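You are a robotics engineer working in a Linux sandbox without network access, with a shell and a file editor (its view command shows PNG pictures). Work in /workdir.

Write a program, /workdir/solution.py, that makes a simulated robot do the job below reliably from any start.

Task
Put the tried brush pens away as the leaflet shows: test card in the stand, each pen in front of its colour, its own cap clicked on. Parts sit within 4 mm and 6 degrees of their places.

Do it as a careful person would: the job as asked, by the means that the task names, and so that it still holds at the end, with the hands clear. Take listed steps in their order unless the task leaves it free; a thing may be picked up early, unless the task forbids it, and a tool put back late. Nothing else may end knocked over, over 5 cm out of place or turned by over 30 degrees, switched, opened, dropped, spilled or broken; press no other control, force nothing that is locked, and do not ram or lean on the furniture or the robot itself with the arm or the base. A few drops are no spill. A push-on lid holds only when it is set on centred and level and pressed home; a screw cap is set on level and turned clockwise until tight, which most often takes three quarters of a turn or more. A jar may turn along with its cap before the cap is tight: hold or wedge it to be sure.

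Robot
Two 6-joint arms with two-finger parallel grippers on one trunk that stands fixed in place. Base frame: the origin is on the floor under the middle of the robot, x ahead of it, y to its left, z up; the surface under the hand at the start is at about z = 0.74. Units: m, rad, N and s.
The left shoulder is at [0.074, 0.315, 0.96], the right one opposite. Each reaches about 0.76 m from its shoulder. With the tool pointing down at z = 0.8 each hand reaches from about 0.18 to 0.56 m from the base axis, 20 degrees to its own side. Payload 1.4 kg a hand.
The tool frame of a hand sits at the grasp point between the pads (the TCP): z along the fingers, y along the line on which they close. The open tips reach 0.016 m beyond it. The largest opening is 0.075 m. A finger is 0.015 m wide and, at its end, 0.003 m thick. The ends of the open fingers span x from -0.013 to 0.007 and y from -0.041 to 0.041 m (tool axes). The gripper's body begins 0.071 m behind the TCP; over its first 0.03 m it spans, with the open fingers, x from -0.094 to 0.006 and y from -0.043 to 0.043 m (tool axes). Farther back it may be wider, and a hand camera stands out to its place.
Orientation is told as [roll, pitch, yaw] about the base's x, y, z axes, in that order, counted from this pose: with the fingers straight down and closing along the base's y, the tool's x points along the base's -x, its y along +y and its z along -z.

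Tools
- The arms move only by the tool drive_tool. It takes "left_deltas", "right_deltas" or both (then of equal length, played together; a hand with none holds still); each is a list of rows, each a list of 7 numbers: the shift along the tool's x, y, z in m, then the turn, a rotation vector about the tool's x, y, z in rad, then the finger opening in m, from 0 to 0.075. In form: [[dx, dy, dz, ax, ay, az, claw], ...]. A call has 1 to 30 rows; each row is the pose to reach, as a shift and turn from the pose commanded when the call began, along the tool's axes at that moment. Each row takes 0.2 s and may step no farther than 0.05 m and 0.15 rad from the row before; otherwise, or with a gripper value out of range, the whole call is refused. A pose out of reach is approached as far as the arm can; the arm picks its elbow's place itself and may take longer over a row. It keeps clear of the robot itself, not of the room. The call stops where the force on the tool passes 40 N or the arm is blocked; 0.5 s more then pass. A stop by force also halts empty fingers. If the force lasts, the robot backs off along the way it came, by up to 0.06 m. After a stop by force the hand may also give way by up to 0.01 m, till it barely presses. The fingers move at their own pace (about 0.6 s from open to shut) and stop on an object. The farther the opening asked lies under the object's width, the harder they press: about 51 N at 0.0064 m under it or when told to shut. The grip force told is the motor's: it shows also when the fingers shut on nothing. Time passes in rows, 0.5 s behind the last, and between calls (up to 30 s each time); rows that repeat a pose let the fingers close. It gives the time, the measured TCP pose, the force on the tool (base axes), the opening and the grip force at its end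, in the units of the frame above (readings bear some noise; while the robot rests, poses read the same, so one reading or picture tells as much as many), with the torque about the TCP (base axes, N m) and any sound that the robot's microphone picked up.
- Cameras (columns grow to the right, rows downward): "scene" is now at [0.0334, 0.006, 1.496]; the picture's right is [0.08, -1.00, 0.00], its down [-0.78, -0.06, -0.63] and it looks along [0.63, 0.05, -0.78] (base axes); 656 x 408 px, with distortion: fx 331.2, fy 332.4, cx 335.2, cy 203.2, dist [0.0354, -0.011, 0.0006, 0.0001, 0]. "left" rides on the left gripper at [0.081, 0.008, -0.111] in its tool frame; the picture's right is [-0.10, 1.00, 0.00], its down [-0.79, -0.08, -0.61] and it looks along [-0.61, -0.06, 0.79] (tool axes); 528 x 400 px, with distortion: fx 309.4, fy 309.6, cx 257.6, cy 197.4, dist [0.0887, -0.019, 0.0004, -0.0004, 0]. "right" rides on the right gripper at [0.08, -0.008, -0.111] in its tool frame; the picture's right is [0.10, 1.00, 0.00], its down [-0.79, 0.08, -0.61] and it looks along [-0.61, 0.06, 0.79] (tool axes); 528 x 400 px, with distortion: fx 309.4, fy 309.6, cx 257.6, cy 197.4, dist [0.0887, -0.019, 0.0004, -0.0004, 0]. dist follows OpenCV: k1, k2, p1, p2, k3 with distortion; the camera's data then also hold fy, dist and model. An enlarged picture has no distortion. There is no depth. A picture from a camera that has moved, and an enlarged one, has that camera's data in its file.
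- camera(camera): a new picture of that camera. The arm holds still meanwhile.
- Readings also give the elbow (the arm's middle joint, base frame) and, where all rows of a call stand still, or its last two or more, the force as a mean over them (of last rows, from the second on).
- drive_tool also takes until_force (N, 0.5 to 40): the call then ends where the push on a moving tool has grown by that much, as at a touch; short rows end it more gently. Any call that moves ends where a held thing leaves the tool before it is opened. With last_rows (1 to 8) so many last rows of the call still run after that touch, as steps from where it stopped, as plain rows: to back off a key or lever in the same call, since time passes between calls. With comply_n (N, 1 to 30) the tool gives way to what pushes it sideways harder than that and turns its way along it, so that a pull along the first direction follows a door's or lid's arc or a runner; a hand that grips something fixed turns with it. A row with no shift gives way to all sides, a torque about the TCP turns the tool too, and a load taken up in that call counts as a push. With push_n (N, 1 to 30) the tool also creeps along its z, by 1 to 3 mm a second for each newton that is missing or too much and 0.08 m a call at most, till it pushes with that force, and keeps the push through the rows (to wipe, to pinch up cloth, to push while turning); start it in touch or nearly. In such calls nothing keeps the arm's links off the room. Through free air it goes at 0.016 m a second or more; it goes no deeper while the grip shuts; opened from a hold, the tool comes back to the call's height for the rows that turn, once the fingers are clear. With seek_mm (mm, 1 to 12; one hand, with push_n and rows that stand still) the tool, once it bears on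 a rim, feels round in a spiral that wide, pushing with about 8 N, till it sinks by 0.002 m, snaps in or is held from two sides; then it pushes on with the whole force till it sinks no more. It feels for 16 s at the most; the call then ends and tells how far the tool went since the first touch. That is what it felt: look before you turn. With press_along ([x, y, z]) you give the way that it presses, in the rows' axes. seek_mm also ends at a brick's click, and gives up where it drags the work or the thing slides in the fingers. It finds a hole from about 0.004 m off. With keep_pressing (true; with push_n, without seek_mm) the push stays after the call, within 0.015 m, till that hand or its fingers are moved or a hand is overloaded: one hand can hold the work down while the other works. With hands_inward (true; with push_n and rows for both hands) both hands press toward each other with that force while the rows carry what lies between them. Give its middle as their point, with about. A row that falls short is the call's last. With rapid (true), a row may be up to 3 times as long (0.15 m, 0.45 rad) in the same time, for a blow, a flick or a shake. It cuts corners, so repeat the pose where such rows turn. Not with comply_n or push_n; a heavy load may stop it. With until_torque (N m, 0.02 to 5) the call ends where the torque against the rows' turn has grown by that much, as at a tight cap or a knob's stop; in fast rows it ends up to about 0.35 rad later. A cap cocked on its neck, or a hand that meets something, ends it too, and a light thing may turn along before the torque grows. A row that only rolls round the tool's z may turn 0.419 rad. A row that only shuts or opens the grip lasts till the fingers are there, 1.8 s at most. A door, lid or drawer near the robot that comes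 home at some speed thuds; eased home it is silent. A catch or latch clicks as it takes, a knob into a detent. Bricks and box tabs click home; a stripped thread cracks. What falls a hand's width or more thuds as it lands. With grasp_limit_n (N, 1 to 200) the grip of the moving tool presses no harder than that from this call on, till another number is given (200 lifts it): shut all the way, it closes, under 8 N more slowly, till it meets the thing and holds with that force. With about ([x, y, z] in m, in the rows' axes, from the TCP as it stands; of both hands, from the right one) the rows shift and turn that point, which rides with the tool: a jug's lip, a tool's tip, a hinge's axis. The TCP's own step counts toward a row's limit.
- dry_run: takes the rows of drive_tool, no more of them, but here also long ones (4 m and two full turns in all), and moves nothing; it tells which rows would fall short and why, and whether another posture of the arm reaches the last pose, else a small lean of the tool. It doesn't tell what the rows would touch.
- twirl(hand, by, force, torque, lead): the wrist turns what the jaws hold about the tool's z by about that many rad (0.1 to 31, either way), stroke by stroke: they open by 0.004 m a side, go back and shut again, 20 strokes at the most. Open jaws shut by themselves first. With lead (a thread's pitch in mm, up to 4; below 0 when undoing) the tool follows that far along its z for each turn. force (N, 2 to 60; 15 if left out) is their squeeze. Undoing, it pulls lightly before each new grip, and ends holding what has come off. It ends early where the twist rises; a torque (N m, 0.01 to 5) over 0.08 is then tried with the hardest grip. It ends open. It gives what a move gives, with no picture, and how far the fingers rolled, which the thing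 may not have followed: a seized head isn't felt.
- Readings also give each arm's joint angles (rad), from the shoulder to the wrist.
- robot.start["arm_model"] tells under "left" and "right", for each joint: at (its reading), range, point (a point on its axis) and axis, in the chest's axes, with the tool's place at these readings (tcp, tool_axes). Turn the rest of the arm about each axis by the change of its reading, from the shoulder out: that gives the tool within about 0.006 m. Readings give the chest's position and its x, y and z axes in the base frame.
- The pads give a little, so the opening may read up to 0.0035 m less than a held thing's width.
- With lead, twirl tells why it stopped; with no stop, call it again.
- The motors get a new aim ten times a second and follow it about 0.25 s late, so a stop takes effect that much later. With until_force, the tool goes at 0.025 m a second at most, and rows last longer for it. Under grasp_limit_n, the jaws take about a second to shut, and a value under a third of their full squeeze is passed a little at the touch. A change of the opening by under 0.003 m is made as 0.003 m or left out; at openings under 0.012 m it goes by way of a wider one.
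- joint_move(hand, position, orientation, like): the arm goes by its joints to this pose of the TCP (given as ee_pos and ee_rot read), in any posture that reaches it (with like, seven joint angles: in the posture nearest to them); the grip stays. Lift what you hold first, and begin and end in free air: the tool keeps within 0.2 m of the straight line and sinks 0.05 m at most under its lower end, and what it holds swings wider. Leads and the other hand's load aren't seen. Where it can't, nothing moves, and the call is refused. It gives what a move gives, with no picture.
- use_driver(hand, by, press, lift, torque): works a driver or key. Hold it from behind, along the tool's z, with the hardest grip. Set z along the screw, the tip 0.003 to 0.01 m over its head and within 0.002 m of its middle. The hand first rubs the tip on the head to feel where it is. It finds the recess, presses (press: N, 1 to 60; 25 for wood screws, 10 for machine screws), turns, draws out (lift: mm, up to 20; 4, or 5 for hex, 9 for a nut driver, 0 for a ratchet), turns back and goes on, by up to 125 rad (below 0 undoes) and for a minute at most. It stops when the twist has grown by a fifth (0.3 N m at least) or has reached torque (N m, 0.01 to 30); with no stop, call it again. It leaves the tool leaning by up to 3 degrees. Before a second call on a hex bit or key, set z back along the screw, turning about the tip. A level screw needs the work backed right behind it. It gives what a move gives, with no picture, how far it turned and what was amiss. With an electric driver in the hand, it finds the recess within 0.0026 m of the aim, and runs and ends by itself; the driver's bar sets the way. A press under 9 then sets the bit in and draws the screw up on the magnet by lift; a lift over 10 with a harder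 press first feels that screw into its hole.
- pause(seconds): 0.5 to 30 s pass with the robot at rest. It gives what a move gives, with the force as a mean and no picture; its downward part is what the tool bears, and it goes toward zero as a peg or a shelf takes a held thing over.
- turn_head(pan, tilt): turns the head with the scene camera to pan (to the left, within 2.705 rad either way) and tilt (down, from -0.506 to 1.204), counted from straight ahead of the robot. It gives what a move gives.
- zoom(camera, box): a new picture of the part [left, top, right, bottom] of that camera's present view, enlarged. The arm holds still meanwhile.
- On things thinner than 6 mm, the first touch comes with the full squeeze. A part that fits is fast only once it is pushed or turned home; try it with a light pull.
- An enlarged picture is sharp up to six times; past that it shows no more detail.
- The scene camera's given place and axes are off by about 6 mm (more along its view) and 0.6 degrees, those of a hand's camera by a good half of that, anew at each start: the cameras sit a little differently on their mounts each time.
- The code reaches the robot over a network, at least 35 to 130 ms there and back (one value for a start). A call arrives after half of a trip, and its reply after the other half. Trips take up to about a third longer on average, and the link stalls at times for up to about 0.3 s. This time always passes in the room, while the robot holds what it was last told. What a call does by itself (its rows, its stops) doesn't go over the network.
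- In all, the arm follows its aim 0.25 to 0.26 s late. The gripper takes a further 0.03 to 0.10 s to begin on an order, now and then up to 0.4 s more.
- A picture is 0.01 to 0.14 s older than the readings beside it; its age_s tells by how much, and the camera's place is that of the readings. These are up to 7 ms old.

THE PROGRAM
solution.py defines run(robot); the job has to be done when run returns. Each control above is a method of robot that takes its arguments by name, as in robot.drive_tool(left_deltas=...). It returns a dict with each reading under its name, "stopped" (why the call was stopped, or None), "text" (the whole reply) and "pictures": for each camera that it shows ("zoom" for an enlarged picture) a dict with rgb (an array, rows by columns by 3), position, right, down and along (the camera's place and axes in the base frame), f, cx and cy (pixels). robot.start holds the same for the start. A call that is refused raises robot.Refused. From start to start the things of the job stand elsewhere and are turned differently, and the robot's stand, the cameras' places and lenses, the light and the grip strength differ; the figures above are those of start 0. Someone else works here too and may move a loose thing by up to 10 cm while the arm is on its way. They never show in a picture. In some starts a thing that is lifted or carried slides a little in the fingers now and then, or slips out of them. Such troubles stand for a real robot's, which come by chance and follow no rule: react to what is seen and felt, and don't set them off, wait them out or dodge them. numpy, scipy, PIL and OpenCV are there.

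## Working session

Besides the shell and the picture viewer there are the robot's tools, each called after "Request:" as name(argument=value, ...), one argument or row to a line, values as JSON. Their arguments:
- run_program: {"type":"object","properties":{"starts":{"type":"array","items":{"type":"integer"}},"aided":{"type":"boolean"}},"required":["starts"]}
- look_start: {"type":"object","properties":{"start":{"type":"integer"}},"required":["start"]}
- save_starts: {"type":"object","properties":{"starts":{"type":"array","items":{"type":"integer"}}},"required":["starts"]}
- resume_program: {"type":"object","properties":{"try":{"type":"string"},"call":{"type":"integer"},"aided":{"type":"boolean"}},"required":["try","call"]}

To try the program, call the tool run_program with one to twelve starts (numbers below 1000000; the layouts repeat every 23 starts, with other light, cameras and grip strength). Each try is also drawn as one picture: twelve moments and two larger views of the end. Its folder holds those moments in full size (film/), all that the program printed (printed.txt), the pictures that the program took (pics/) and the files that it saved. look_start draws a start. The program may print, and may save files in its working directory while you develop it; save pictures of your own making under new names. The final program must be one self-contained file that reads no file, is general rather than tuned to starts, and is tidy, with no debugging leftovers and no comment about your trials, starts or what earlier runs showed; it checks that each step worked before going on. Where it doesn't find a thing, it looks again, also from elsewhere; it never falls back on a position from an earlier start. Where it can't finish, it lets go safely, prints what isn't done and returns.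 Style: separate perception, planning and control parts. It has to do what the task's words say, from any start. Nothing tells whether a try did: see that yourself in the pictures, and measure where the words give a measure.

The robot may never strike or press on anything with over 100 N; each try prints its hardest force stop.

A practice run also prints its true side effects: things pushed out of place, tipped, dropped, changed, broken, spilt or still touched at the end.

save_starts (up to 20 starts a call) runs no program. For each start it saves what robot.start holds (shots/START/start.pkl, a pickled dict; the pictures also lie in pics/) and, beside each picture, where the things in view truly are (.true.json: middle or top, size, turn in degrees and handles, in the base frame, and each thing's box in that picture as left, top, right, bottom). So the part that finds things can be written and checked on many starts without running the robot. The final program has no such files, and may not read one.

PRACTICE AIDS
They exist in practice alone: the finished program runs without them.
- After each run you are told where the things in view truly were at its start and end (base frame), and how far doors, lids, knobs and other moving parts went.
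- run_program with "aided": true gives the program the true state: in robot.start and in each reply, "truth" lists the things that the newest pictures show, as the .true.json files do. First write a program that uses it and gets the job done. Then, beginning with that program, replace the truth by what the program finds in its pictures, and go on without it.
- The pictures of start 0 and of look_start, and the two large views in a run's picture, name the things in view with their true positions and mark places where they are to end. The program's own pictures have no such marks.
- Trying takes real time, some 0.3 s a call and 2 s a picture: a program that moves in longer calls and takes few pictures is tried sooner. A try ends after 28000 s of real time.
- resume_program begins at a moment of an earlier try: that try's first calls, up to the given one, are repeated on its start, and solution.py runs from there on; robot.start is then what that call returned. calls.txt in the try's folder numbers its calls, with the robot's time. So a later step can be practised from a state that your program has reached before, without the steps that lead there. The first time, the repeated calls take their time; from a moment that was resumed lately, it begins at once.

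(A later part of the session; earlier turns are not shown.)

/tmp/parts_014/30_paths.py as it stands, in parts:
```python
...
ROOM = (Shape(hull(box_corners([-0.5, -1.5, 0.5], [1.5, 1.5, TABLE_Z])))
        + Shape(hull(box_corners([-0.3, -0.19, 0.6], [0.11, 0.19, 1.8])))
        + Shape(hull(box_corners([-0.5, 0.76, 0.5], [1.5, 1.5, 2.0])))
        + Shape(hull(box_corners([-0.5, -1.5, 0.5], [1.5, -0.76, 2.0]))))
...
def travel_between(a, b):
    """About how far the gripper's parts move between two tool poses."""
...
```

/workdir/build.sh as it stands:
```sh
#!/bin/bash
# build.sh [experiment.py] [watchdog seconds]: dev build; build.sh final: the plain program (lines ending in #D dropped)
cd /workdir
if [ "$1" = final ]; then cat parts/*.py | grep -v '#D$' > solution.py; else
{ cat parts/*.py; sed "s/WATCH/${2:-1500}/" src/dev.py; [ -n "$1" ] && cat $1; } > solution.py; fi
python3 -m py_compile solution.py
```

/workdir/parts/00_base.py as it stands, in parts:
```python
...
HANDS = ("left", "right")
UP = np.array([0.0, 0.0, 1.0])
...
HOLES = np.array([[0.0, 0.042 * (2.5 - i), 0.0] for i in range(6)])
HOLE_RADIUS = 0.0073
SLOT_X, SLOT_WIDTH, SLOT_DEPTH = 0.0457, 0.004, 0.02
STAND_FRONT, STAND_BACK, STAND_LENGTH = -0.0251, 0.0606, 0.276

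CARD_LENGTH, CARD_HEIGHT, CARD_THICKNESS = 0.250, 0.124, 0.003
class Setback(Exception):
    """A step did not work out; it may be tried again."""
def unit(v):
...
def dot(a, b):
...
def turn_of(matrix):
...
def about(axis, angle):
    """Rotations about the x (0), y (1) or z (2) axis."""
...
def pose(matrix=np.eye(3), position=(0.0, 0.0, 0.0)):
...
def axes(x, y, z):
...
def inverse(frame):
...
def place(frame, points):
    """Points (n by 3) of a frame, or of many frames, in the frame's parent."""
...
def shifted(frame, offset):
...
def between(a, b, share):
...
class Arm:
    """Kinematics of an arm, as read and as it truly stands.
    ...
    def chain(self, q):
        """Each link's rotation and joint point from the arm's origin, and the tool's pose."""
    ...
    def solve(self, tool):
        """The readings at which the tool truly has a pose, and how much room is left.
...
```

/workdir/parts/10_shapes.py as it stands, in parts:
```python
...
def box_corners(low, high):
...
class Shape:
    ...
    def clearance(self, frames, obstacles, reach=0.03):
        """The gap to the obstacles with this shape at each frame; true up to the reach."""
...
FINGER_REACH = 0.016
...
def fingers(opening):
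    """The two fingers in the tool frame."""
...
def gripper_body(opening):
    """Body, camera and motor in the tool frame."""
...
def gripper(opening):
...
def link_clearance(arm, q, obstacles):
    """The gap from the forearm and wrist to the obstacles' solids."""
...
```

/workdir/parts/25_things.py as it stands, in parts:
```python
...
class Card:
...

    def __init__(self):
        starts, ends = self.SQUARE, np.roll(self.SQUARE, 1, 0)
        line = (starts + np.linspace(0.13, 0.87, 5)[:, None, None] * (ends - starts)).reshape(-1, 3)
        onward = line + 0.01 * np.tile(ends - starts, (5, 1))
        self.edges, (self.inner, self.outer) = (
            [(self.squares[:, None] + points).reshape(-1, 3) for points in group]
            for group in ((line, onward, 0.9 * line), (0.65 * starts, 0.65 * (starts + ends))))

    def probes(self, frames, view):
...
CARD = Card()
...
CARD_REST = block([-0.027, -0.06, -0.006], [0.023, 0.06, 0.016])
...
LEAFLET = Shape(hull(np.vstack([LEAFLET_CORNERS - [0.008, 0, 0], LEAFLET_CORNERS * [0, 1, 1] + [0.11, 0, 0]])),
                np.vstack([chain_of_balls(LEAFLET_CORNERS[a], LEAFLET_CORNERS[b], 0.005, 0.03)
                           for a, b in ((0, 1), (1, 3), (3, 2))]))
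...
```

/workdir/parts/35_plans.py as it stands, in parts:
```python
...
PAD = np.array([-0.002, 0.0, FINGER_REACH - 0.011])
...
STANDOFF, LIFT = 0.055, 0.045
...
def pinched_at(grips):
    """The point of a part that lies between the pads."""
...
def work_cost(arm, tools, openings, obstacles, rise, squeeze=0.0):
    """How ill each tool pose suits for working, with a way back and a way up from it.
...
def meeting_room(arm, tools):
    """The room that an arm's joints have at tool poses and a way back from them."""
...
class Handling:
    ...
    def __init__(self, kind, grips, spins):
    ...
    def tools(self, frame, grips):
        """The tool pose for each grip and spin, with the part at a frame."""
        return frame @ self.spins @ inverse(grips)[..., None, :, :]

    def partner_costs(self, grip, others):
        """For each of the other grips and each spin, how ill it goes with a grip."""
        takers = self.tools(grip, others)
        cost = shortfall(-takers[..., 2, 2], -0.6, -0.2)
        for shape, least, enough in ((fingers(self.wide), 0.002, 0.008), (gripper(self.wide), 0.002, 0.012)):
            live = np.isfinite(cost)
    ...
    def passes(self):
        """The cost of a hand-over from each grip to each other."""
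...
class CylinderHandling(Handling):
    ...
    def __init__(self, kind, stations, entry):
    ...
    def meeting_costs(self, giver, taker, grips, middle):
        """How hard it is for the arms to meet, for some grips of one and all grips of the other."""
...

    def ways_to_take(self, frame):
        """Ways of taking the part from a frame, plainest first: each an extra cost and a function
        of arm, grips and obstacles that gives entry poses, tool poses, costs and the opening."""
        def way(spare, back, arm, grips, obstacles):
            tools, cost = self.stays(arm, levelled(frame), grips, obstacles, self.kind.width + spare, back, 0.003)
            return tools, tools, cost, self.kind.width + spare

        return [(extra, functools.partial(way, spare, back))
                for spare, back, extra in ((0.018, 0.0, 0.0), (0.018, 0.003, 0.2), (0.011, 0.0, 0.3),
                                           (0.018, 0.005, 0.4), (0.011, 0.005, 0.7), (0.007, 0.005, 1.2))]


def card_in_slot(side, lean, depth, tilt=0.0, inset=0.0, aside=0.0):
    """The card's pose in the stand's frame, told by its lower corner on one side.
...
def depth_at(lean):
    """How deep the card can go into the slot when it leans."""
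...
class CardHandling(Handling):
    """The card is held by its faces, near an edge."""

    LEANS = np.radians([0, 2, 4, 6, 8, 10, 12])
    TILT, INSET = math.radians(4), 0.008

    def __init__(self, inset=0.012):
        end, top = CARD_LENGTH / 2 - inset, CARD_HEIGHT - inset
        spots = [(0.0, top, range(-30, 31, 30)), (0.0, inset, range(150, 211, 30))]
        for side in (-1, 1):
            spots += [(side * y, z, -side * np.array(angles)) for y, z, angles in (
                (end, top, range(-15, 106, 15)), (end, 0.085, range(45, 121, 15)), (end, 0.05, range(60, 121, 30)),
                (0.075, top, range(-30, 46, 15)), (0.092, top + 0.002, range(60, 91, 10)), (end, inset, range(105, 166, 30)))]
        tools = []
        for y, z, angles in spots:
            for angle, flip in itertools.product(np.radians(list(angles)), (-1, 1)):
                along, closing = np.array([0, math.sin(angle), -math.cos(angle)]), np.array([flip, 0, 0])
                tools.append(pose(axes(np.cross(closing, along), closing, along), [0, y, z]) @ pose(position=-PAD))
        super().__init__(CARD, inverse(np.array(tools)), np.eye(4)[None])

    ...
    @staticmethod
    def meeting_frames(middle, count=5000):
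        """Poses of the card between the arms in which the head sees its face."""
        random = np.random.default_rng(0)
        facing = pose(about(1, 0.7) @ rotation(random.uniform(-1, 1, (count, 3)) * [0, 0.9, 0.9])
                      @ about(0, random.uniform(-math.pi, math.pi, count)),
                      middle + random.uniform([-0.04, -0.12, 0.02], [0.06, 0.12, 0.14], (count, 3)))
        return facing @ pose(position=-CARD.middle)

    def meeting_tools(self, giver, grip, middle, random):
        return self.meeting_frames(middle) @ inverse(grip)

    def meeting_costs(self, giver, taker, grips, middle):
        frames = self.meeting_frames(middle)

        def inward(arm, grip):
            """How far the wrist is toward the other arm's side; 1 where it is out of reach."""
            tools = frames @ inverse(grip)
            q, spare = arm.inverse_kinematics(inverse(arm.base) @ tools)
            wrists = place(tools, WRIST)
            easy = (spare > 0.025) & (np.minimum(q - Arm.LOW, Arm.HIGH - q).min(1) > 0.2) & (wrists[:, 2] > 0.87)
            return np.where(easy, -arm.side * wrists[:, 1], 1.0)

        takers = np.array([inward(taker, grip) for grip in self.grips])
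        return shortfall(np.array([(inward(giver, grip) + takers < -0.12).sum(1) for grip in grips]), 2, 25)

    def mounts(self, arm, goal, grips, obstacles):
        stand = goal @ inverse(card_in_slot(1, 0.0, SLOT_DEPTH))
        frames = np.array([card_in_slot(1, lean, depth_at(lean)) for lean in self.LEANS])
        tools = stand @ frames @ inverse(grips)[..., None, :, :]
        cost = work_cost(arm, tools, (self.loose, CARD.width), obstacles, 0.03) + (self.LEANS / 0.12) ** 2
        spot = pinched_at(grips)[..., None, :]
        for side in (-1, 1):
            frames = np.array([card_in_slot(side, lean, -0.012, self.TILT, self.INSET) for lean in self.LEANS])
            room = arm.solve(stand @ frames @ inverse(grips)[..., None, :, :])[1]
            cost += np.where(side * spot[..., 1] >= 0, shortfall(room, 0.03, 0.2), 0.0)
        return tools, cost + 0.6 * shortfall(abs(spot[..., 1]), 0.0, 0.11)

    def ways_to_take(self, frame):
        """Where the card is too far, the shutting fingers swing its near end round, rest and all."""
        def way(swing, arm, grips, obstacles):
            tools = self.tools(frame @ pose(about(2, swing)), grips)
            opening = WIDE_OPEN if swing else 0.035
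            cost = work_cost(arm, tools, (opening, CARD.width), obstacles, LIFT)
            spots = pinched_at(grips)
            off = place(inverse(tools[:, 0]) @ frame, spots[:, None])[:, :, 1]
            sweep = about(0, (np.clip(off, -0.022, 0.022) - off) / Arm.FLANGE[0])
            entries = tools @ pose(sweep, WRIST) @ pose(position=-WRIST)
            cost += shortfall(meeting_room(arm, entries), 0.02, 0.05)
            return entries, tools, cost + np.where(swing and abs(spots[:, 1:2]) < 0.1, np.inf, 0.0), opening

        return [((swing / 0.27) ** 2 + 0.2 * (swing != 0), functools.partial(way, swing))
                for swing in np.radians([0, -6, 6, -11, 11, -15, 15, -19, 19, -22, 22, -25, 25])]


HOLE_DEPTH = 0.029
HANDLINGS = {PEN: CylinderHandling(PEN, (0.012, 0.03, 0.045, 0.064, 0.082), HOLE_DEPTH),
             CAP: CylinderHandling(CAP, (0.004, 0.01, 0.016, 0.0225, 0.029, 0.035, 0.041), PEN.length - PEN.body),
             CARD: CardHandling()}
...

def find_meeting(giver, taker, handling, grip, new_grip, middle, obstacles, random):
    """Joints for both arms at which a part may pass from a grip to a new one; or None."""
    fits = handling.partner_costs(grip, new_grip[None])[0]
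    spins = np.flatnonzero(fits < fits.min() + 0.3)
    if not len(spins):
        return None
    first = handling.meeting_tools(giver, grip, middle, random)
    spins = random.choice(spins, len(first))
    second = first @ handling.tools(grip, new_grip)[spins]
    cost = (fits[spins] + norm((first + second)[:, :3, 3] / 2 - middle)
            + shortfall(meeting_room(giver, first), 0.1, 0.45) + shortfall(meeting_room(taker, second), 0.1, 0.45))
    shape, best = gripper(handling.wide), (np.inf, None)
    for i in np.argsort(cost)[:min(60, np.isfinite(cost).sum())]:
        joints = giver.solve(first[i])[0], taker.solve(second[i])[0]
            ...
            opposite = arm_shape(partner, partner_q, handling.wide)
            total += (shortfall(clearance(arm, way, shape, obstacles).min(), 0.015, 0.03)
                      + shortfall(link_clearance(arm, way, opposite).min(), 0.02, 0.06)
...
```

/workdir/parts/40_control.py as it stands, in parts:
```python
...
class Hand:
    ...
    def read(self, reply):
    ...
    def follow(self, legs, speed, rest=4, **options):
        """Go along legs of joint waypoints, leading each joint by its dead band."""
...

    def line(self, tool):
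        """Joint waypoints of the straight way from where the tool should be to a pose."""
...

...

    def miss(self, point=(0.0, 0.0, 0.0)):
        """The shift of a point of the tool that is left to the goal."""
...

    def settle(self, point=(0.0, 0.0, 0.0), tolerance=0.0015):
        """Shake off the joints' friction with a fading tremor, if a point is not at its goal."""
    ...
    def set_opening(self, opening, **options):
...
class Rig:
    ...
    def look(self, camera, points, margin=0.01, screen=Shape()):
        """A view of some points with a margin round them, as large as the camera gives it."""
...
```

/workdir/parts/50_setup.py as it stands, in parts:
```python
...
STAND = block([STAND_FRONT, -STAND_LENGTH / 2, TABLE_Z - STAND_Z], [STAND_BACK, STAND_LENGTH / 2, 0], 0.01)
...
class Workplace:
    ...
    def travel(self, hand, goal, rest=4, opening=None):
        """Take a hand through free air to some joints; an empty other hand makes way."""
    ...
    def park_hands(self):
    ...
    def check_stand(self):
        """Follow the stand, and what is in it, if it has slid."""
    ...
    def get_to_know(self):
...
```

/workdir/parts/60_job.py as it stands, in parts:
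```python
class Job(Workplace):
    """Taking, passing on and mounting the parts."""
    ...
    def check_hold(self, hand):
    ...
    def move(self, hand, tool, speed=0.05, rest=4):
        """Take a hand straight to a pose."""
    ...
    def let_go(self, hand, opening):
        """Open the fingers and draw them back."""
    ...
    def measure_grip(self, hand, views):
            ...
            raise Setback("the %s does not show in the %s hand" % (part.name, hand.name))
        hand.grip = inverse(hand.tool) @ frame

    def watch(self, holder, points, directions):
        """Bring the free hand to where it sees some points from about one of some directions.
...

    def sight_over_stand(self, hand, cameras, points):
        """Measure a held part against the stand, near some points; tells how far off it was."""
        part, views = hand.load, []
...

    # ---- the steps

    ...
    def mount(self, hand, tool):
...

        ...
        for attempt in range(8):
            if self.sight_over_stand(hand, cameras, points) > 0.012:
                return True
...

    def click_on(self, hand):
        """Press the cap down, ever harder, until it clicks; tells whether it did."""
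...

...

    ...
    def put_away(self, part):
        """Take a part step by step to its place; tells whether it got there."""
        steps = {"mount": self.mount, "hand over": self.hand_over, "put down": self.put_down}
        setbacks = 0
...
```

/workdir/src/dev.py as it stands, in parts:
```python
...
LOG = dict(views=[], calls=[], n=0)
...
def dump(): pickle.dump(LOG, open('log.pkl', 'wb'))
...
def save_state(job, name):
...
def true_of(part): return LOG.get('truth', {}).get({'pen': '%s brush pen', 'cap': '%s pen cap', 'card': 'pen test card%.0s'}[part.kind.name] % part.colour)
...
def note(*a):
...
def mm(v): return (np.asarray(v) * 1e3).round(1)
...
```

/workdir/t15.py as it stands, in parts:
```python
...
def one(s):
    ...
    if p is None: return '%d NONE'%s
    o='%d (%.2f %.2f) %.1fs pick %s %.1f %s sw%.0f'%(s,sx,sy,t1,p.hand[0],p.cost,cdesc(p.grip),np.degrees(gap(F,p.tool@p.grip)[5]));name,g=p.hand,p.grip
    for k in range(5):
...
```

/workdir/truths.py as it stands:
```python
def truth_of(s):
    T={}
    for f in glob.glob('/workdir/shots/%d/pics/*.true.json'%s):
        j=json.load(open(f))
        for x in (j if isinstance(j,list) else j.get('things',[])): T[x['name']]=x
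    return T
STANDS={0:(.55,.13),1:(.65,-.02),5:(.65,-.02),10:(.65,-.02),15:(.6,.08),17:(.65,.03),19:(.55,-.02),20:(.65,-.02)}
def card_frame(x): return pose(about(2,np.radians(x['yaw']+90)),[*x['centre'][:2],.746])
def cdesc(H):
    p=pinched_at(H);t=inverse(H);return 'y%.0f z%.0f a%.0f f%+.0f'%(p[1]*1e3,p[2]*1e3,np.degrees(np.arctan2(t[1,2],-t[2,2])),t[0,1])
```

```bash
cd /workdir
python3 - <<'E'
s=open('parts/00_base.py').read()
s=s.replace("HOLE_RADIUS = 0.0073","HOLE_RADIUS, HOLE_DEPTH = 0.0073, 0.029").replace("0.0457, 0.004, 0.02\n","0.0457, 0.004, 0.029\n")
open('parts/00_base.py','w').write(s)
s=open('parts/35_plans.py').read()
s=s.replace("HOLE_DEPTH = 0.029\n","")
s=s.replace("LEANS = np.radians([0, 2, 4, 6, 8, 10, 12])","LEANS = np.radians([0, 3, 6, 9, 12, 15, 18, 21, 24])").replace("(self.LEANS / 0.12) ** 2","(self.LEANS / 0.18) ** 2")
s=s.replace('''    def ways_to_take(self, frame):
        """Where the card is too far''','''    def follow_through(self, arm, upright, grip, lean):
        """The tool pose at which the nearer of the open fingers has raised a leaning card upright."""
        aligned = upright @ inverse(grip)
        near = -np.sign(dot(aligned[:3, 1], upright[:3, 0]))
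        touch = place(aligned, [PAD[0], near * CARD.width / 2, FINGER_REACH])
        yaws, leans = (v.ravel() for v in np.meshgrid(np.radians(np.arange(-30, 31, 2)), np.linspace(0, lean, 3)))
        turns = upright[:3, :3] @ about(2, yaws) @ about(1, -leans) @ upright[:3, :3].T
        tools = pose(turns @ aligned[:3, :3], touch) @ pose(position=[-PAD[0], -near * self.wide / 2, -FINGER_REACH])
        room = arm.solve(tools)[1]
        return tools[np.argmin(abs(yaws) + 0.5 * leans + 5 * np.maximum(0.12 - room, 0))]

    def ways_to_take(self, frame):
        """Where the card is too far''')
open('parts/35_plans.py','w').write(s)

s=open('parts/40_control.py').read()
old=s[s.index("    def line(self"):s.index("    def miss(self")]
s=s.replace(old,'''    def line(self, q, tool):
        """Joint waypoints of the straight way from some joints to a tool pose."""
        start = self.arm.tool(q)
        shares = np.linspace(0, 1, 3 + int(travel_between(start, tool) / 0.01))
        waypoints, room = self.arm.solve(between(start, tool, shares))
        if room[1:].min() < min(room[0], 0.0) - 0.02:
            raise Setback("out of the %s hand's reach" % self.name)
        return np.vstack([q, waypoints[1:]])

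    def glide(self, tools, speed=0.06, rest=4):
        """Go straight from where the tool should be to a pose, or to several in turn."""
        legs = []
        for tool in np.reshape(tools, (-1, 4, 4)):
            legs.append(self.line(legs[-1][-1] if legs else self.goal, tool))
        return self.follow(legs, speed, rest)

''')
open('parts/40_control.py','w').write(s)

s=open('parts/60_job.py').read()
old=s[s.index("    def sight_over_stand("):s.index("    # ---- the steps")]
new=old.replace('"""Measure a held part against the stand, near some points; tells how far off it was."""','"""The pose of a held part, measured against the stand near some points."""').replace('''        hand.grip = inverse(hand.tool) @ frame
        return travel_between(expected, frame)
''','''        return frame

    def take_aim(self, hand, cameras, points):
        """Correct a grip by a sighting over the stand; tells whether it was about as planned."""
        planned, hand.grip = hand.grip, inverse(hand.tool) @ self.sight_over_stand(hand, cameras, points)
        return travel_between(inverse(planned), inverse(hand.grip)) < 0.012
''')
s=s.replace(old,new)
s=s.replace("if self.sight_over_stand(hand, cameras, points) > 0.012:","if not self.take_aim(hand, cameras, points):")
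s=s.replace('''    def click_on(self, hand):''','''    def slot_in(self, hand, tool):
        """Work the card into the slot, the corner under the hand first, and leave it there."""
        card, handling = hand.load, HANDLINGS[CARD]
        side = 1.0 if pinched_at(hand.grip)[1] >= 0 else -1.0
        lean = -turn_of((inverse(self.stand) @ tool @ hand.grip)[:3, :3])[1]
        corners = np.outer([side, -side], [0, CARD_LENGTH / 2, 0])
        tilted = handling.TILT, handling.INSET

        def at(*arguments):
            return self.stand @ card_in_slot(side, lean, *arguments) @ inverse(hand.grip)

        def depths():
            return -place(inverse(self.stand) @ self.sight_over_stand(hand, cameras, points), corners)[:, 2]

        self.travel(hand, hand.arm.solve(at(-0.012, *tilted))[0])
        self.check_hold(hand)
        points = place(self.stand, box_corners([0, -0.02 * side, 0], [SLOT_X, side * CARD_LENGTH / 2, 0.115]))
        cameras = self.watch(hand, points, [self.stand[:3, :3] @ unit([-0.55, -0.75 * side, 0.35])])
        cameras.remove(hand.name)
        for attempt in range(8):
            if not self.take_aim(hand, cameras, points):
                return True
            self.move(hand, at(-0.006, *tilted, 0.0025), 0.03)
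            hand.settle(place(hand.grip, corners[0]), 0.002)
            self.move(hand, [at(depth, *tilted, aside) for depth, aside in
                             ((0.0, 0.003), (0.003, -0.003), (0.005, 0.002), (0.008, 0.0))], 0.012)
            self.check_hold(hand)
            d = depths(); note('  zigzag', '%.0f' % np.degrees(lean), mm(d), hand.force)  #D
            if depths()[0] > 0.0015:
                self.move(hand, [at(0.008, handling.TILT, -0.0015), at(0.008, -0.005, -0.001)], 0.02)
                d = depths(); note('  level', mm(d), hand.force)  #D
                if depths().min() > 0.001:
                    break
            self.move(hand, shifted(hand.tool, 0.02 * UP), 0.04)
        else:
            raise Setback("the card does not go into the slot")
        if depth_at(lean) > 0.01:
            self.move(hand, at(depth_at(lean)), 0.03)
        if lean > 0.03:
            upright = self.stand @ card_in_slot(side, -0.015, min(depth_at(lean) + 0.003, SLOT_DEPTH))
            hand.set_opening(handling.wide)
            self.rig.look(cameras[-1], points, 0.03)  #D
            self.move(hand, handling.follow_through(hand.arm, upright, hand.grip, lean), 0.025)
            self.rig.look(cameras[-1], points, 0.03); note('  through', true_of(card)['centre'], true_of(card)['tilt'], hand.force)  #D
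        card.frame, card.placed = self.stand @ card.seat, True
        self.let_go(hand, handling.wide)
        return True

    def click_on(self, hand):''')
s=s.replace('steps = {"mount": self.mount, "hand over"','steps = {"mount": self.slot_in if part.kind is CARD else self.mount,\n                 "hand over"')
open('parts/60_job.py','w').write(s)
E
cat > e11.py <<'E'
_slot = Job.slot_in
def slot(self, hand, tool):
    if not LOG.get('saved'): save_state(self, 'held'); LOG['saved'] = 1
    return _slot(self, hand, tool)
Job.slot_in = slot
def run(robot):
    job = Job(robot); rig = job.rig; LOG['card'] = 1
    try:
        job.get_to_know(); LOG['stand'] = job.stand; save_state(job, 'known')
        note('DONE', job.put_away(job.card)); job.park_hands(); job.check_stand(); note(true_of(job.card))
    except Exception: print(traceback.format_exc()[-500:]); note(traceback.format_exc()[-700:])
    finally: dump()
E
./build.sh e11.py 1500; OMP_NUM_THREADS=1 timeout 550 python3 t15.py
```

```text
130 0.5640236686390533 0.12355756759643555
0 (0.55 0.13) 0.8s pick l 1.0 y113 z85 a-45 f+1 sw6 | M lean6 c0.3
1 (0.65 -0.02) 1.5s pick r 7.9 y113 z85 a-45 f-1 sw19 | l y0 z12 a180 f+1 | r y-92 z114 a70 f-1 | M lean18 c3.1
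2 (0.60 -0.07) 0.7s pick r 5.8 y113 z85 a-60 f+1 sw15 | !l y0 z12 a180 f+1 | r y-113 z112 a-15 f-1 | l y92 z114 a-90 f+1 | M lean-0 c0.2
3 (0.65 0.03) 0.7s pick r 6.4 y113 z112 a-75 f+1 sw15 | l y-113 z12 a165 f-1 STUCK
4 (0.55 -0.02) 0.9s pick r 2.7 y-113 z85 a75 f-1 sw-22 | M lean-0 c0.1
5 NONE
6 NONE
7 (0.55 -0.07) 0.7s pick r 1.1 y-113 z85 a45 f-1 sw-11 | M lean3 c0.1
8 (0.55 0.03) 0.7s pick r 0.3 y-113 z112 a60 f-1 sw0 | M lean-0 c0.0
9 (0.60 0.08) 0.7s pick r 0.5 y-92 z114 a90 f-1 sw0 | M lean-0 c0.1
10 (0.65 -0.02) 0.6s pick r 6.4 y-113 z112 a75 f-1 sw-19 | M lean21 c4.3
11 (0.60 0.03) 0.7s pick r 1.1 y-113 z112 a75 f-1 sw-6 | M lean6 c0.3
12 (0.55 0.03) 0.9s pick l 2.9 y113 z112 a-75 f+1 sw22 | M lean3 c0.2
13 NONE
14 (0.55 0.03) 0.7s pick r 1.5 y-113 z85 a45 f-1 sw-15 | M lean-0 c0.0
15 (0.60 0.08) 0.8s pick r 0.4 y-92 z114 a80 f-1 sw0 | M lean-0 c0.0
16 (0.55 -0.02) 0.8s pick l 2.6 y113 z112 a-75 f+1 sw22 | M lean-0 c0.0
17 (0.65 0.03) 0.7s pick r 6.4 y113 z112 a-75 f+1 sw15 | l y-113 z12 a165 f-1 STUCK
18 (0.55 0.08) 0.7s pick r 1.1 y-113 z85 a60 f-1 sw-11 | M lean-0 c0.0
19 (0.55 -0.02) 1.0s pick r 5.6 y113 z85 a-45 f-1 sw22 | l y-113 z12 a165 f-1 STUCK
20 NONE
21 (0.55 0.03) 0.8s pick r 4.6 y113 z112 a-60 f-1 sw19 | l y-113 z12 a165 f-1 STUCK
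22 (0.60 -0.02) 0.7s pick r 6.3 y113 z112 a-60 f+1 sw22 | l y-113 z12 a165 f-1 STUCK
```

```bash
cd /workdir && cat > /tmp/d.py <<'E'
exec(open('/workdir/lib.py').read());exec(open('/workdir/truths.py').read())
arms={n:Arm(n) for n in HANDS};TT=[];H=HANDLINGS[CARD]
for y,z in [(s*.115,z) for s in(-1,1) for z in (.116,.1,.08)]:
    for a in np.radians(np.arange(-110,111,5)):
        for f in (-1,1):
            al,cl=np.array([0,math.sin(a),-math.cos(a)]),np.array([f,0,0]);TT.append(pose(axes(np.cross(cl,al),cl,al),[0,y,z])@pose(position=-PAD))
G=inverse(np.array(TT));G=G[CARD.shape.clearance(G,gripper_body(.03))>.004]
for s in (1,2,3,5,6,12,13,16,17,19,20,21,22):
    T=truth_of(s);sx,sy=T['pink pen stand']['centre'][:2] if 'pink pen stand' in T else STANDS[s]
    stand=pose(position=[sx-.0178,sy,.78]);F=card_frame(T['pen test card'])
    O=ROOM+STAND.at(stand)+LEAFLET.at(pose(position=[sx+.18,sy+.05,0]))+CARD_REST.at(F);o=[]
    for n in HANDS:
      for sg in (1,-1):
        for sw in range(0,46,2):
            tools=F@pose(about(2,np.radians(sg*sw)))@inverse(G)
            c=work_cost(arms[n],tools,(.075,.003),O,LIFT)
            if c.min()<1: o.append('%s %+d %s c%.1f'%(n[0],sg*sw,cdesc(G[c.argmin()]),c.min()));break
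    print(s,' | '.join(o),flush=True)
M=H.meeting_costs(arms['left'],arms['right'],H.grips,np.array([.45,0,.95]))+H.passes
for i,g in enumerate(H.grips):
    if pinched_at(g)[1]>.11 and pinched_at(g)[2]>.08 and inverse(g)[1,2]<-.7: print('R',cdesc(g),np.isfinite(M[:,i]).sum(),[cdesc(H.grips[j]) for j in np.argsort(M[:,i])[:3] if np.isfinite(M[j,i])])
E
OMP_NUM_THREADS=1 timeout 400 python3 /tmp/d.py
```

```text
1 r +16 y115 z116 a-70 f+1 c0.0
2 r +12 y115 z116 a-75 f+1 c0.5
3 l +20 y115 z116 a-90 f+1 c0.4 | r +10 y115 z116 a-75 f+1 c0.5
5 r +26 y115 z116 a-75 f+1 c0.5 | r -40 y-115 z116 a90 f-1 c1.0
6 l +8 y115 z116 a-75 f+1 c0.5 | r +30 y115 z116 a-75 f+1 c0.6
12 l +6 y115 z116 a-75 f+1 c0.8 | r +4 y115 z116 a-70 f-1 c0.0
13 l +20 y115 z116 a-75 f+1 c0.8 | r +26 y115 z116 a-70 f+1 c0.1 | r -36 y-115 z116 a55 f+1 c0.0
16 l +8 y115 z116 a-75 f+1 c0.6 | r +4 y115 z80 a-10 f-1 c0.2 | r -30 y-115 z80 a15 f+1 c0.0
17 l +16 y115 z116 a-85 f+1 c0.4 | r +12 y115 z116 a-75 f+1 c0.5
19 l +28 y115 z116 a-75 f+1 c0.6 | r +22 y115 z80 a-45 f-1 c0.2 | r -32 y-115 z80 a40 f+1 c0.0
20 r +26 y115 z116 a-75 f+1 c0.6
21 l +26 y115 z116 a-75 f+1 c0.5 | r +18 y115 z116 a-70 f+1 c0.4
22 r +18 y115 z116 a-70 f+1 c0.0
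R y113 z112 a-45 f-1 49 ['y0 z112 a30 f-1', 'y75 z112 a30 f-1', 'y-75 z112 a30 f-1']
R y113 z112 a-45 f+1 42 ['y-75 z112 a30 f+1', 'y-113 z112 a30 f+1', 'y-75 z112 a45 f+1']
R y113 z112 a-60 f-1 23 ['y-75 z112 a15 f-1', 'y75 z112 a30 f-1', 'y0 z112 a30 f-1']
R y113 z112 a-60 f+1 19 ['y-75 z112 a15 f+1', 'y-113 z112 a15 f+1', 'y75 z112 a15 f+1']
R y113 z112 a-75 f-1 24 ['y0 z112 a0 f-1', 'y-75 z112 a0 f-1', 'y-113 z112 a0 f-1']
R y113 z112 a-75 f+1 22 ['y0 z112 a0 f+1', 'y75 z112 a15 f+1', 'y-75 z112 a0 f+1']
R y113 z112 a-90 f-1 26 ['y-75 z112 a-15 f-1', 'y-113 z112 a-15 f-1', 'y0 z112 a0 f-1']
R y113 z112 a-90 f+1 22 ['y-75 z112 a-15 f+1', 'y0 z112 a0 f+1', 'y75 z112 a0 f+1']
R y113 z112 a-105 f-1 32 ['y-113 z112 a-15 f-1', 'y-75 z112 a-15 f-1', 'y-75 z112 a-30 f+1']
R y113 z112 a-105 f+1 29 ['y75 z112 a-15 f+1', 'y-75 z112 a-30 f+1', 'y-75 z112 a-15 f+1']
R y113 z85 a-45 f-1 51 ['y0 z112 a30 f-1', 'y75 z112 a30 f-1', 'y-75 z112 a30 f-1']
R y113 z85 a-45 f+1 46 ['y-75 z112 a30 f+1', 'y-113 z112 a30 f+1', 'y-75 z112 a45 f+1']
R y113 z85 a-60 f-1 28 ['y75 z112 a30 f-1', 'y75 z112 a15 f-1', 'y-75 z112 a15 f-1']
R y113 z85 a-60 f+1 23 ['y75 z112 a15 f+1', 'y-75 z112 a15 f+1', 'y-113 z112 a15 f+1']
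R y113 z85 a-75 f-1 28 ['y75 z112 a15 f-1', 'y0 z112 a0 f-1', 'y75 z112 a0 f-1']
R y113 z85 a-75 f+1 24 ['y0 z112 a0 f+1', 'y75 z112 a0 f+1', 'y75 z112 a15 f+1']
R y113 z85 a-90 f-1 31 ['y75 z112 a0 f-1', 'y75 z112 a-15 f-1', 'y-75 z112 a-15 f-1']
R y113 z85 a-90 f+1 26 ['y75 z112 a-15 f+1', 'y75 z112 a0 f+1', 'y-75 z112 a-15 f+1']
R y113 z85 a-105 f-1 38 ['y75 z112 a-15 f-1', 'y-113 z112 a-15 f-1', 'y-75 z112 a-15 f-1']
R y113 z85 a-105 f+1 31 ['y-0 z112 a-30 f+1', 'y75 z112 a-15 f+1', 'y-75 z112 a-30 f+1']
R y113 z85 a-120 f-1 52 ['y-75 z112 a-30 f+1', 'y75 z112 a-45 f+1', 'y75 z112 a-15 f-1']
R y113 z85 a-120 f+1 36 ['y75 z112 a-30 f+1', 'y-75 z112 a-30 f+1', 'y-0 z112 a-30 f+1']
```

```bash
cd /workdir && python3 - <<'E'
s=open('parts/35_plans.py').read()
old=s[s.index("    def __init__(self, inset=0.012):"):s.index("        tools = []\n")]
s=s.replace(old,'''    def __init__(self):
        spots = [(0.0, 0.112, range(-30, 31, 15)), (0.0, 0.012, range(150, 211, 30))]
        for side in (-1, 1):
            spots += [(side * y, z, -side * np.array(angles)) for y, z, angles in (
                (0.115, 0.115, [*range(-15, 61, 15), *range(65, 96, 5)]), (0.113, 0.085, range(45, 121, 15)),
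                (0.113, 0.05, range(60, 121, 30)), (0.113, 0.012, range(105, 166, 30)),
                (0.092, 0.115, range(70, 91, 5)), (0.07, 0.112, range(-30, 46, 15)))]
''')
s=s.replace("np.radians([0, -6, 6, -11, 11, -15, 15, -19, 19, -22, 22, -25, 25])]","np.radians([0, *np.outer([6, 11, 15, 19, 22, 25, 27], [-1, 1]).ravel()])]")
open('parts/35_plans.py','w').write(s)
E
cat > /tmp/d.py <<'E'
exec(open('/workdir/lib.py').read());exec(open('/workdir/truths.py').read())
arms={n:Arm(n) for n in HANDS};H=HANDLINGS[CARD];rng=np.random.default_rng(0)
sx,sy=.65,.03;stand=pose(position=[sx-.0178,sy,.78]);O=ROOM+STAND.at(stand)+LEAFLET.at(pose(position=[sx+.18,sy+.05,0]));mid=np.array([stand[0,3]-.18,0,.95])
M=H.meeting_costs(arms['left'],arms['right'],H.grips,mid);P=H.passes+M;I=np.argwhere(np.isfinite(P))
src=open('/workdir/parts/35_plans.py').read();src=src[src.index('def find_meeting'):].replace("total += (shortfall","W.append([handling.kind.shape.clearance(first[i] @ grip, obstacles),clearance(arm, way, shape, obstacles).min(),link_clearance(arm, way, opposite).min(),shape.clearance(arm.tool(way[1:]), opposite).min()]);total += (shortfall");exec(src)
n=0;t=time.time()
for i,j in I[rng.choice(len(I),120)]:
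    W=[];r=find_meeting(arms['left'],arms['right'],H,H.grips[i],H.grips[j],mid,O,rng)
    if r is None:
        n+=1;W=np.reshape(W,(-1,2,4)).min(1);print(cdesc(H.grips[i]),'|',cdesc(H.grips[j]),'%.2f %.2f'%(H.passes[i,j],M[i,j]),len(W),(W>[.015,.015,.02,.002]).sum(0))
print(n,(time.time()-t)/120)
E
OMP_NUM_THREADS=1 timeout 400 python3 /tmp/d.py
```

```text
y115 z115 a-30 f+1 | y-113 z85 a45 f+1 1.02 1.00 0 [0 0 0 0]
y0 z12 a150 f+1 | y-92 z115 a85 f+1 1.31 0.01 19 [19  0 19 19]
y-115 z115 a30 f-1 | y113 z50 a-60 f+1 1.00 1.00 1 [1 0 1 1]
y115 z115 a-30 f-1 | y-92 z115 a90 f-1 1.00 0.68 0 [0 0 0 0]
y-70 z112 a-15 f+1 | y115 z115 a-95 f+1 1.00 0.27 10 [10  0  9 10]
y-70 z112 a0 f+1 | y113 z85 a-90 f+1 1.00 0.55 8 [8 0 8 8]
y-70 z112 a0 f-1 | y92 z115 a-70 f+1 1.13 0.48 8 [8 0 8 8]
y0 z112 a0 f+1 | y115 z115 a-60 f+1 1.56 0.07 17 [17  0 17 17]
y-115 z115 a30 f-1 | y70 z112 a-30 f+1 1.56 0.55 7 [7 0 7 7]
y-92 z115 a75 f-1 | y115 z115 a-15 f+1 1.00 0.76 5 [5 0 5 5]
y-113 z12 a135 f-1 | y-92 z115 a80 f+1 2.04 0.19 16 [16  0  0  0]
y-113 z12 a105 f-1 | y-70 z112 a-15 f+1 1.00 0.68 5 [5 0 5 5]
y0 z112 a0 f-1 | y113 z85 a-120 f+1 1.00 0.83 3 [3 0 3 3]
y115 z115 a-65 f-1 | y-113 z85 a60 f+1 1.00 0.76 0 [0 0 0 0]
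y-115 z115 a90 f-1 | y70 z112 a30 f-1 1.56 0.00 22 [22  0 19 21]
y113 z85 a-90 f-1 | y-113 z12 a165 f+1 1.00 0.55 3 [3 0 3 3]
y-113 z50 a120 f-1 | y-115 z115 a0 f-1 1.00 0.76 3 [3 0 3 3]
y-113 z12 a165 f+1 | y-92 z115 a90 f+1 1.02 0.00 25 [25  0 24 25]
y-113 z50 a90 f+1 | y113 z85 a-120 f-1 1.00 1.00 0 [0 0 0 0]
y115 z115 a-45 f+1 | y-115 z115 a65 f+1 1.00 1.00 0 [0 0 0 0]
y-115 z115 a-15 f+1 | y-113 z12 a135 f+1 1.00 1.00 0 [0 0 0 0]
y-70 z112 a15 f+1 | y92 z115 a-70 f+1 1.00 0.37 10 [10  0 10 10]
y-70 z112 a-30 f+1 | y-115 z115 a95 f+1 1.00 1.00 0 [0 0 0 0]
y-113 z50 a90 f+1 | y-115 z115 a0 f-1 1.00 0.23 11 [11  0 11 11]
y-113 z85 a90 f-1 | y-70 z112 a-30 f+1 1.00 0.61 4 [4 0 4 4]
y-70 z112 a-30 f+1 | y92 z115 a-85 f-1 1.87 0.37 13 [13  0 13 13]
y115 z115 a-65 f-1 | y113 z12 a-165 f-1 1.00 0.37 6 [6 0 6 6]
y-70 z112 a15 f-1 | y92 z115 a-90 f-1 1.00 0.76 3 [3 0 3 3]
y-115 z115 a90 f-1 | y115 z115 a15 f+1 1.02 0.32 9 [9 0 9 9]
y115 z115 a-95 f+1 | y-115 z115 a45 f+1 1.00 1.00 0 [0 0 0 0]
y-70 z112 a45 f+1 | y115 z115 a-30 f+1 1.02 0.37 5 [5 0 5 5]
y-92 z115 a85 f-1 | y70 z112 a15 f+1 1.13 0.32 13 [13  0 13 13]
y-115 z115 a80 f-1 | y0 z112 a-15 f-1 1.00 0.15 11 [11  0 11 11]
y115 z115 a-90 f+1 | y-70 z112 a0 f-1 1.00 1.00 0 [0 0 0 0]
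y0 z112 a15 f-1 | y92 z115 a-80 f-1 1.00 0.12 11 [11  0 11 11]
y-113 z50 a90 f+1 | y-70 z112 a15 f+1 1.02 0.00 22 [22  0 22 22]
y-113 z85 a90 f+1 | y0 z112 a15 f-1 1.02 0.37 11 [11  0 11 11]
y-115 z115 a85 f-1 | y-0 z112 a-30 f+1 1.00 0.76 3 [3 0 3 3]
y-70 z112 a15 f+1 | y115 z115 a-75 f-1 1.00 0.91 3 [3 0 3 3]
y-115 z115 a0 f+1 | y115 z115 a-70 f+1 1.13 0.32 10 [10  0 10 10]
y-113 z12 a165 f-1 | y113 z85 a-105 f-1 1.00 0.91 0 [0 0 0 0]
y-0 z112 a15 f+1 | y115 z115 a-75 f-1 1.00 0.76 3 [3 0 3 3]
42 0.11181103388468425
```

```bash
cd /workdir && cat > /tmp/d2.py <<'E'
exec(open('/tmp/d.py').read().split("src=")[0])
D=[cdesc(g) for g in H.grips]
for a,b in (('y-113 z50 a90 f+1','y-70 z112 a15 f+1'),('y-70 z112 a0 f+1','y113 z85 a-90 f+1'),('y-113 z12 a165 f+1','y-92 z115 a90 f+1')):
    F=H.meeting_frames(mid);T=[F@inverse(H.grips[D.index(x)]) for x in (a,b)]
    ok=np.flatnonzero((meeting_room(arms['left'],T[0])>.1)&(meeting_room(arms['right'],T[1])>.1))[:3]
    for i in ok:
        for n,t in zip(HANDS,T):
            q=arms[n].solve(t[i])[0];print(n,t[i,:3,3].round(2),t[i,:3,2].round(1),q.round(1),'%.3f %.3f'%(gripper(.023).clearance(t[i],O),link_clearance(arms[n],q,O)),place(arms[n].base,arms[n].chain(q)[1])[2:4].round(2).ravel())
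E
OMP_NUM_THREADS=1 timeout 400 python3 /tmp/d2.py
```

```text
left [0.43 0.06 1.06] [ 0.6 -0.7 -0.4] [-0.3 -0.   2.1 -0.  -0.6 -1.1] 0.030 0.041 [0.07 0.3  1.22 0.31 0.23 1.16]
right [ 0.4  -0.01  1.03] [0.9 0.3 0.1] [ 1.   0.3  2.4 -1.3 -0.7 -1.2] 0.030 -0.029 [ 0.11 -0.23  1.22  0.19 -0.09  1.02]
left [0.41 0.08 1.07] [ 0.2 -0.8 -0.6] [-0.2  0.3  1.4  0.9 -0.8 -0.7] 0.030 0.042 [0.15 0.28 1.21 0.39 0.23 1.24]
right [0.36 0.03 1.04] [ 1.   0.  -0.2] [ 1.2  0.2  1.9 -0.2 -1.2 -0.5] 0.030 -0.045 [ 0.09 -0.22  1.22  0.17 -0.    1.13]
left [0.41 0.21 1.07] [ 0.6 -0.8 -0.2] [ 0.2 -0.1  2.3 -0.1 -1.1 -1. ] 0.030 0.952 [0.05 0.3  1.22 0.28 0.35 1.14]
right [0.39 0.13 1.05] [0.9 0.4 0.1] [ 1.2  0.6  1.9 -1.  -0.8 -1.4] 0.030 -0.029 [ 0.12 -0.15  1.18  0.19  0.04  1.03]
left [0.46 0.16 1.1 ] [ 0.6 -0.8 -0.2] [ 0.  -0.   2.1 -0.3 -0.9 -1.2] 0.030 0.952 [0.08 0.3  1.22 0.32 0.31 1.15]
right [0.34 0.01 1.07] [0.8 0.6 0.1] [ 1.1  0.   2.6 -1.2 -0.4 -1.5] 0.030 -0.030 [ 0.07 -0.28  1.22  0.15 -0.12  1.05]
left [ 0.57 -0.06  1.  ] [ 0.1 -1.  -0.3] [-0.3  1.2  0.5  0.5 -1.1 -1. ] 0.030 0.952 [0.31 0.21 1.06 0.54 0.13 1.09]
right [ 0.39 -0.11  0.99] [1.  0.1 0. ] [ 1.   0.2  2.6 -1.3 -0.9 -1.3] 0.030 -0.021 [ 0.1  -0.24  1.22  0.18 -0.14  1.  ]
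left [0.51 0.06 1.02] [ 0.5 -0.9  0.1] [-0.2  0.6  2.  -1.2 -0.9 -1.8] 0.030 0.952 [0.23 0.27 1.18 0.4  0.24 1.  ]
right [ 0.36 -0.05  1.03] [ 0.9  0.5 -0. ] [ 1.  -0.1  2.7 -1.  -0.6 -1.6] 0.030 -0.030 [ 0.06 -0.3   1.22  0.15 -0.15  1.04]
left [ 0.39 -0.06  1.07] [ 0.3 -1.  -0. ] [-0.5  0.2  2.1 -0.8 -0.7 -1.5] 0.030 0.014 [0.13 0.26 1.22 0.32 0.15 1.09]
right [ 0.42 -0.17  1.07] [1. 0. 0.] [ 0.7 -0.2  2.6 -1.  -0.7 -1.6] 0.030 -0.005 [ 0.05 -0.31  1.22  0.19 -0.18  1.06]
left [0.3  0.02 1.07] [ 0.3 -0.9 -0.3] [-0.5 -0.3  2.3 -0.1 -0.7 -1.2] 0.030 0.021 [0.01 0.33 1.21 0.23 0.21 1.15]
right [ 0.32 -0.08  1.03] [ 1.   0.1 -0. ] [ 1.2 -0.1  2.6 -0.9 -1.1 -1.2] 0.004 -0.045 [ 0.06 -0.3   1.22  0.13 -0.12  1.06]
left [ 0.32 -0.03  1.07] [ 0.7 -0.7  0.2] [-0.8 -0.   2.7 -1.3 -0.  -1.6] 0.030 -0.004 [0.07 0.29 1.22 0.18 0.17 1.03]
right [ 0.38 -0.11  1.09] [ 0.9  0.5 -0. ] [ 0.8 -0.4  2.7 -0.7 -0.3 -1.7] 0.030 -0.000 [-0.   -0.36  1.2   0.16 -0.2   1.09]
```

```bash
cd /workdir && python3 - <<'E'
s=open('parts/35_plans.py').read()
s=s.replace("def meeting_frames(middle, count=5000):","def meeting_frames(count=10000):").replace("middle + random.uniform([-0.04, -0.12, 0.02], [0.06, 0.12, 0.14], (count, 3)))","random.uniform([0.42, -0.12, 0.98], [0.58, 0.12, 1.12], (count, 3)))").replace("self.meeting_frames(middle)","self.meeting_frames()")
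s=s.replace("easy = (spare > 0.025) & (np.minimum(q - Arm.LOW, Arm.HIGH - q).min(1) > 0.2) & (wrists[:, 2] > 0.87)","easy = ((spare > 0.025) & (np.minimum(q - Arm.LOW, Arm.HIGH - q).min(1) > 0.2)\n                    & (wrists[:, [0, 2]] > [0.29, 0.88]).all(1))")
s=s.replace("for grip in grips]), 2, 25)","for grip in grips]), 5, 40)")
open('parts/35_plans.py','w').write(s)
E
OMP_NUM_THREADS=1 timeout 400 python3 /tmp/d.py | tail; OMP_NUM_THREADS=1 timeout 400 python3 t15.py
```

```text
y-70 z112 a30 f-1 | y115 z115 a-30 f+1 1.56 0.64 47 [47  0 47 47]
y113 z50 a-60 f-1 | y113 z12 a-135 f-1 1.14 0.78 60 [60  0 58 60]
y0 z112 a0 f-1 | y115 z115 a-65 f-1 1.31 0.00 60 [60  0 60 60]
y-113 z12 a105 f-1 | y-70 z112 a45 f+1 1.60 0.84 50 [50  0 48 50]
y70 z112 a-15 f-1 | y113 z50 a-120 f+1 1.00 0.94 23 [23  0 23 23]
y-113 z12 a105 f-1 | y-70 z112 a45 f-1 1.56 0.78 60 [60  0 60 60]
y-70 z112 a15 f-1 | y70 z112 a-45 f+1 1.56 0.51 49 [49  0 46 49]
y0 z112 a15 f-1 | y92 z115 a-75 f+1 1.00 0.69 31 [31  0 31 31]
y-113 z85 a120 f-1 | y-70 z112 a30 f-1 1.00 0.60 60 [60  0 60 60]
12 0.43481823801994324
154 0.5690672963400236 0.17674875259399414
0 (0.55 0.13) 2.5s pick l 1.0 y113 z85 a-45 f+1 sw6 | M lean6 c0.3
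1 (0.65 -0.02) 2.3s pick r 7.9 y113 z85 a-45 f-1 sw19 | l y0 z12 a180 f+1 | r y-92 z115 a70 f-1 | M lean18 c3.1
2 (0.60 -0.07) 2.3s pick r 5.7 y113 z85 a-60 f+1 sw15 | l y70 z112 a15 f+1 | r y0 z12 a-150 f-1 | l y92 z115 a-80 f+1 | M lean-0 c0.0
3 (0.65 0.03) 2.1s pick r 7.3 y115 z115 a-70 f+1 sw11 | l y-113 z12 a165 f-1 | !!!!r y-115 z115 a60 f-1 | M lean18 c3.0
4 (0.55 -0.02) 2.1s pick r 2.7 y-113 z85 a75 f-1 sw-22 | M lean-0 c0.1
5 (0.65 -0.02) 2.4s pick r 11.1 y115 z115 a-75 f+1 sw27 | l y-113 z12 a165 f-1 | r y-92 z115 a70 f-1 | M lean18 c3.1
6 (0.60 0.13) 2.1s pick l 5.1 y115 z115 a-70 f+1 sw11 | r y0 z12 a-150 f-1 | l y70 z112 a-45 f+1 | M lean12 c1.4
7 (0.55 -0.07) 3.0s pick r 1.1 y-113 z85 a45 f-1 sw-11 | M lean3 c0.1
8 (0.55 0.03) 2.3s pick r 0.3 y-115 z115 a60 f-1 sw0 | M lean-0 c0.0
9 (0.60 0.08) 2.2s pick r 0.4 y-92 z115 a85 f-1 sw0 | M lean-0 c0.1
10 (0.65 -0.02) 2.0s pick r 6.2 y-115 z115 a70 f-1 sw-19 | M lean21 c4.1
11 (0.60 0.03) 2.0s pick r 1.1 y-113 z85 a75 f-1 sw-6 | M lean6 c0.3
12 (0.55 0.03) 1.9s pick l 1.8 y115 z115 a-75 f+1 sw6 | M lean3 c0.3
13 (0.55 -0.07) 2.1s pick l 3.2 y115 z115 a-75 f+1 sw22 | M lean-0 c0.0
14 (0.55 0.03) 2.0s pick r 1.5 y-113 z85 a45 f-1 sw-15 | M lean-0 c0.0
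15 (0.60 0.08) 2.3s pick r 0.4 y-92 z115 a80 f-1 sw0 | M lean-0 c0.0
16 (0.55 -0.02) 2.0s pick l 1.5 y115 z115 a-70 f+1 sw15 | M lean-0 c0.0
17 (0.65 0.03) 1.9s pick r 7.4 y115 z115 a-70 f+1 sw15 | l y-113 z12 a165 f-1 | !!!!r y-115 z115 a60 f-1 | M lean18 c3.0
18 (0.55 0.08) 1.9s pick r 1.1 y-113 z85 a60 f-1 sw-11 | M lean-0 c0.0
19 (0.55 -0.02) 1.8s pick r 5.7 y113 z85 a-45 f-1 sw22 | l y0 z12 a180 f+1 | r y-92 z115 a70 f-1 | M lean-0 c0.0
20 (0.65 -0.02) 1.9s pick r 10.4 y115 z115 a-70 f+1 sw27 | l y-113 z12 a165 f-1 | r y-92 z115 a70 f-1 | M lean18 c3.1
21 (0.55 0.03) 2.3s pick l 4.2 y115 z115 a-75 f+1 sw25 | M lean3 c0.3
22 (0.60 -0.02) 2.4s pick r 6.6 y115 z115 a-70 f+1 sw19 | l y-113 z12 a165 f-1 | r y-113 z85 a60 f-1 | M lean9 c0.8
```

```bash
cd /workdir && ./build.sh e11.py 1500
```

```text
(no output)
```

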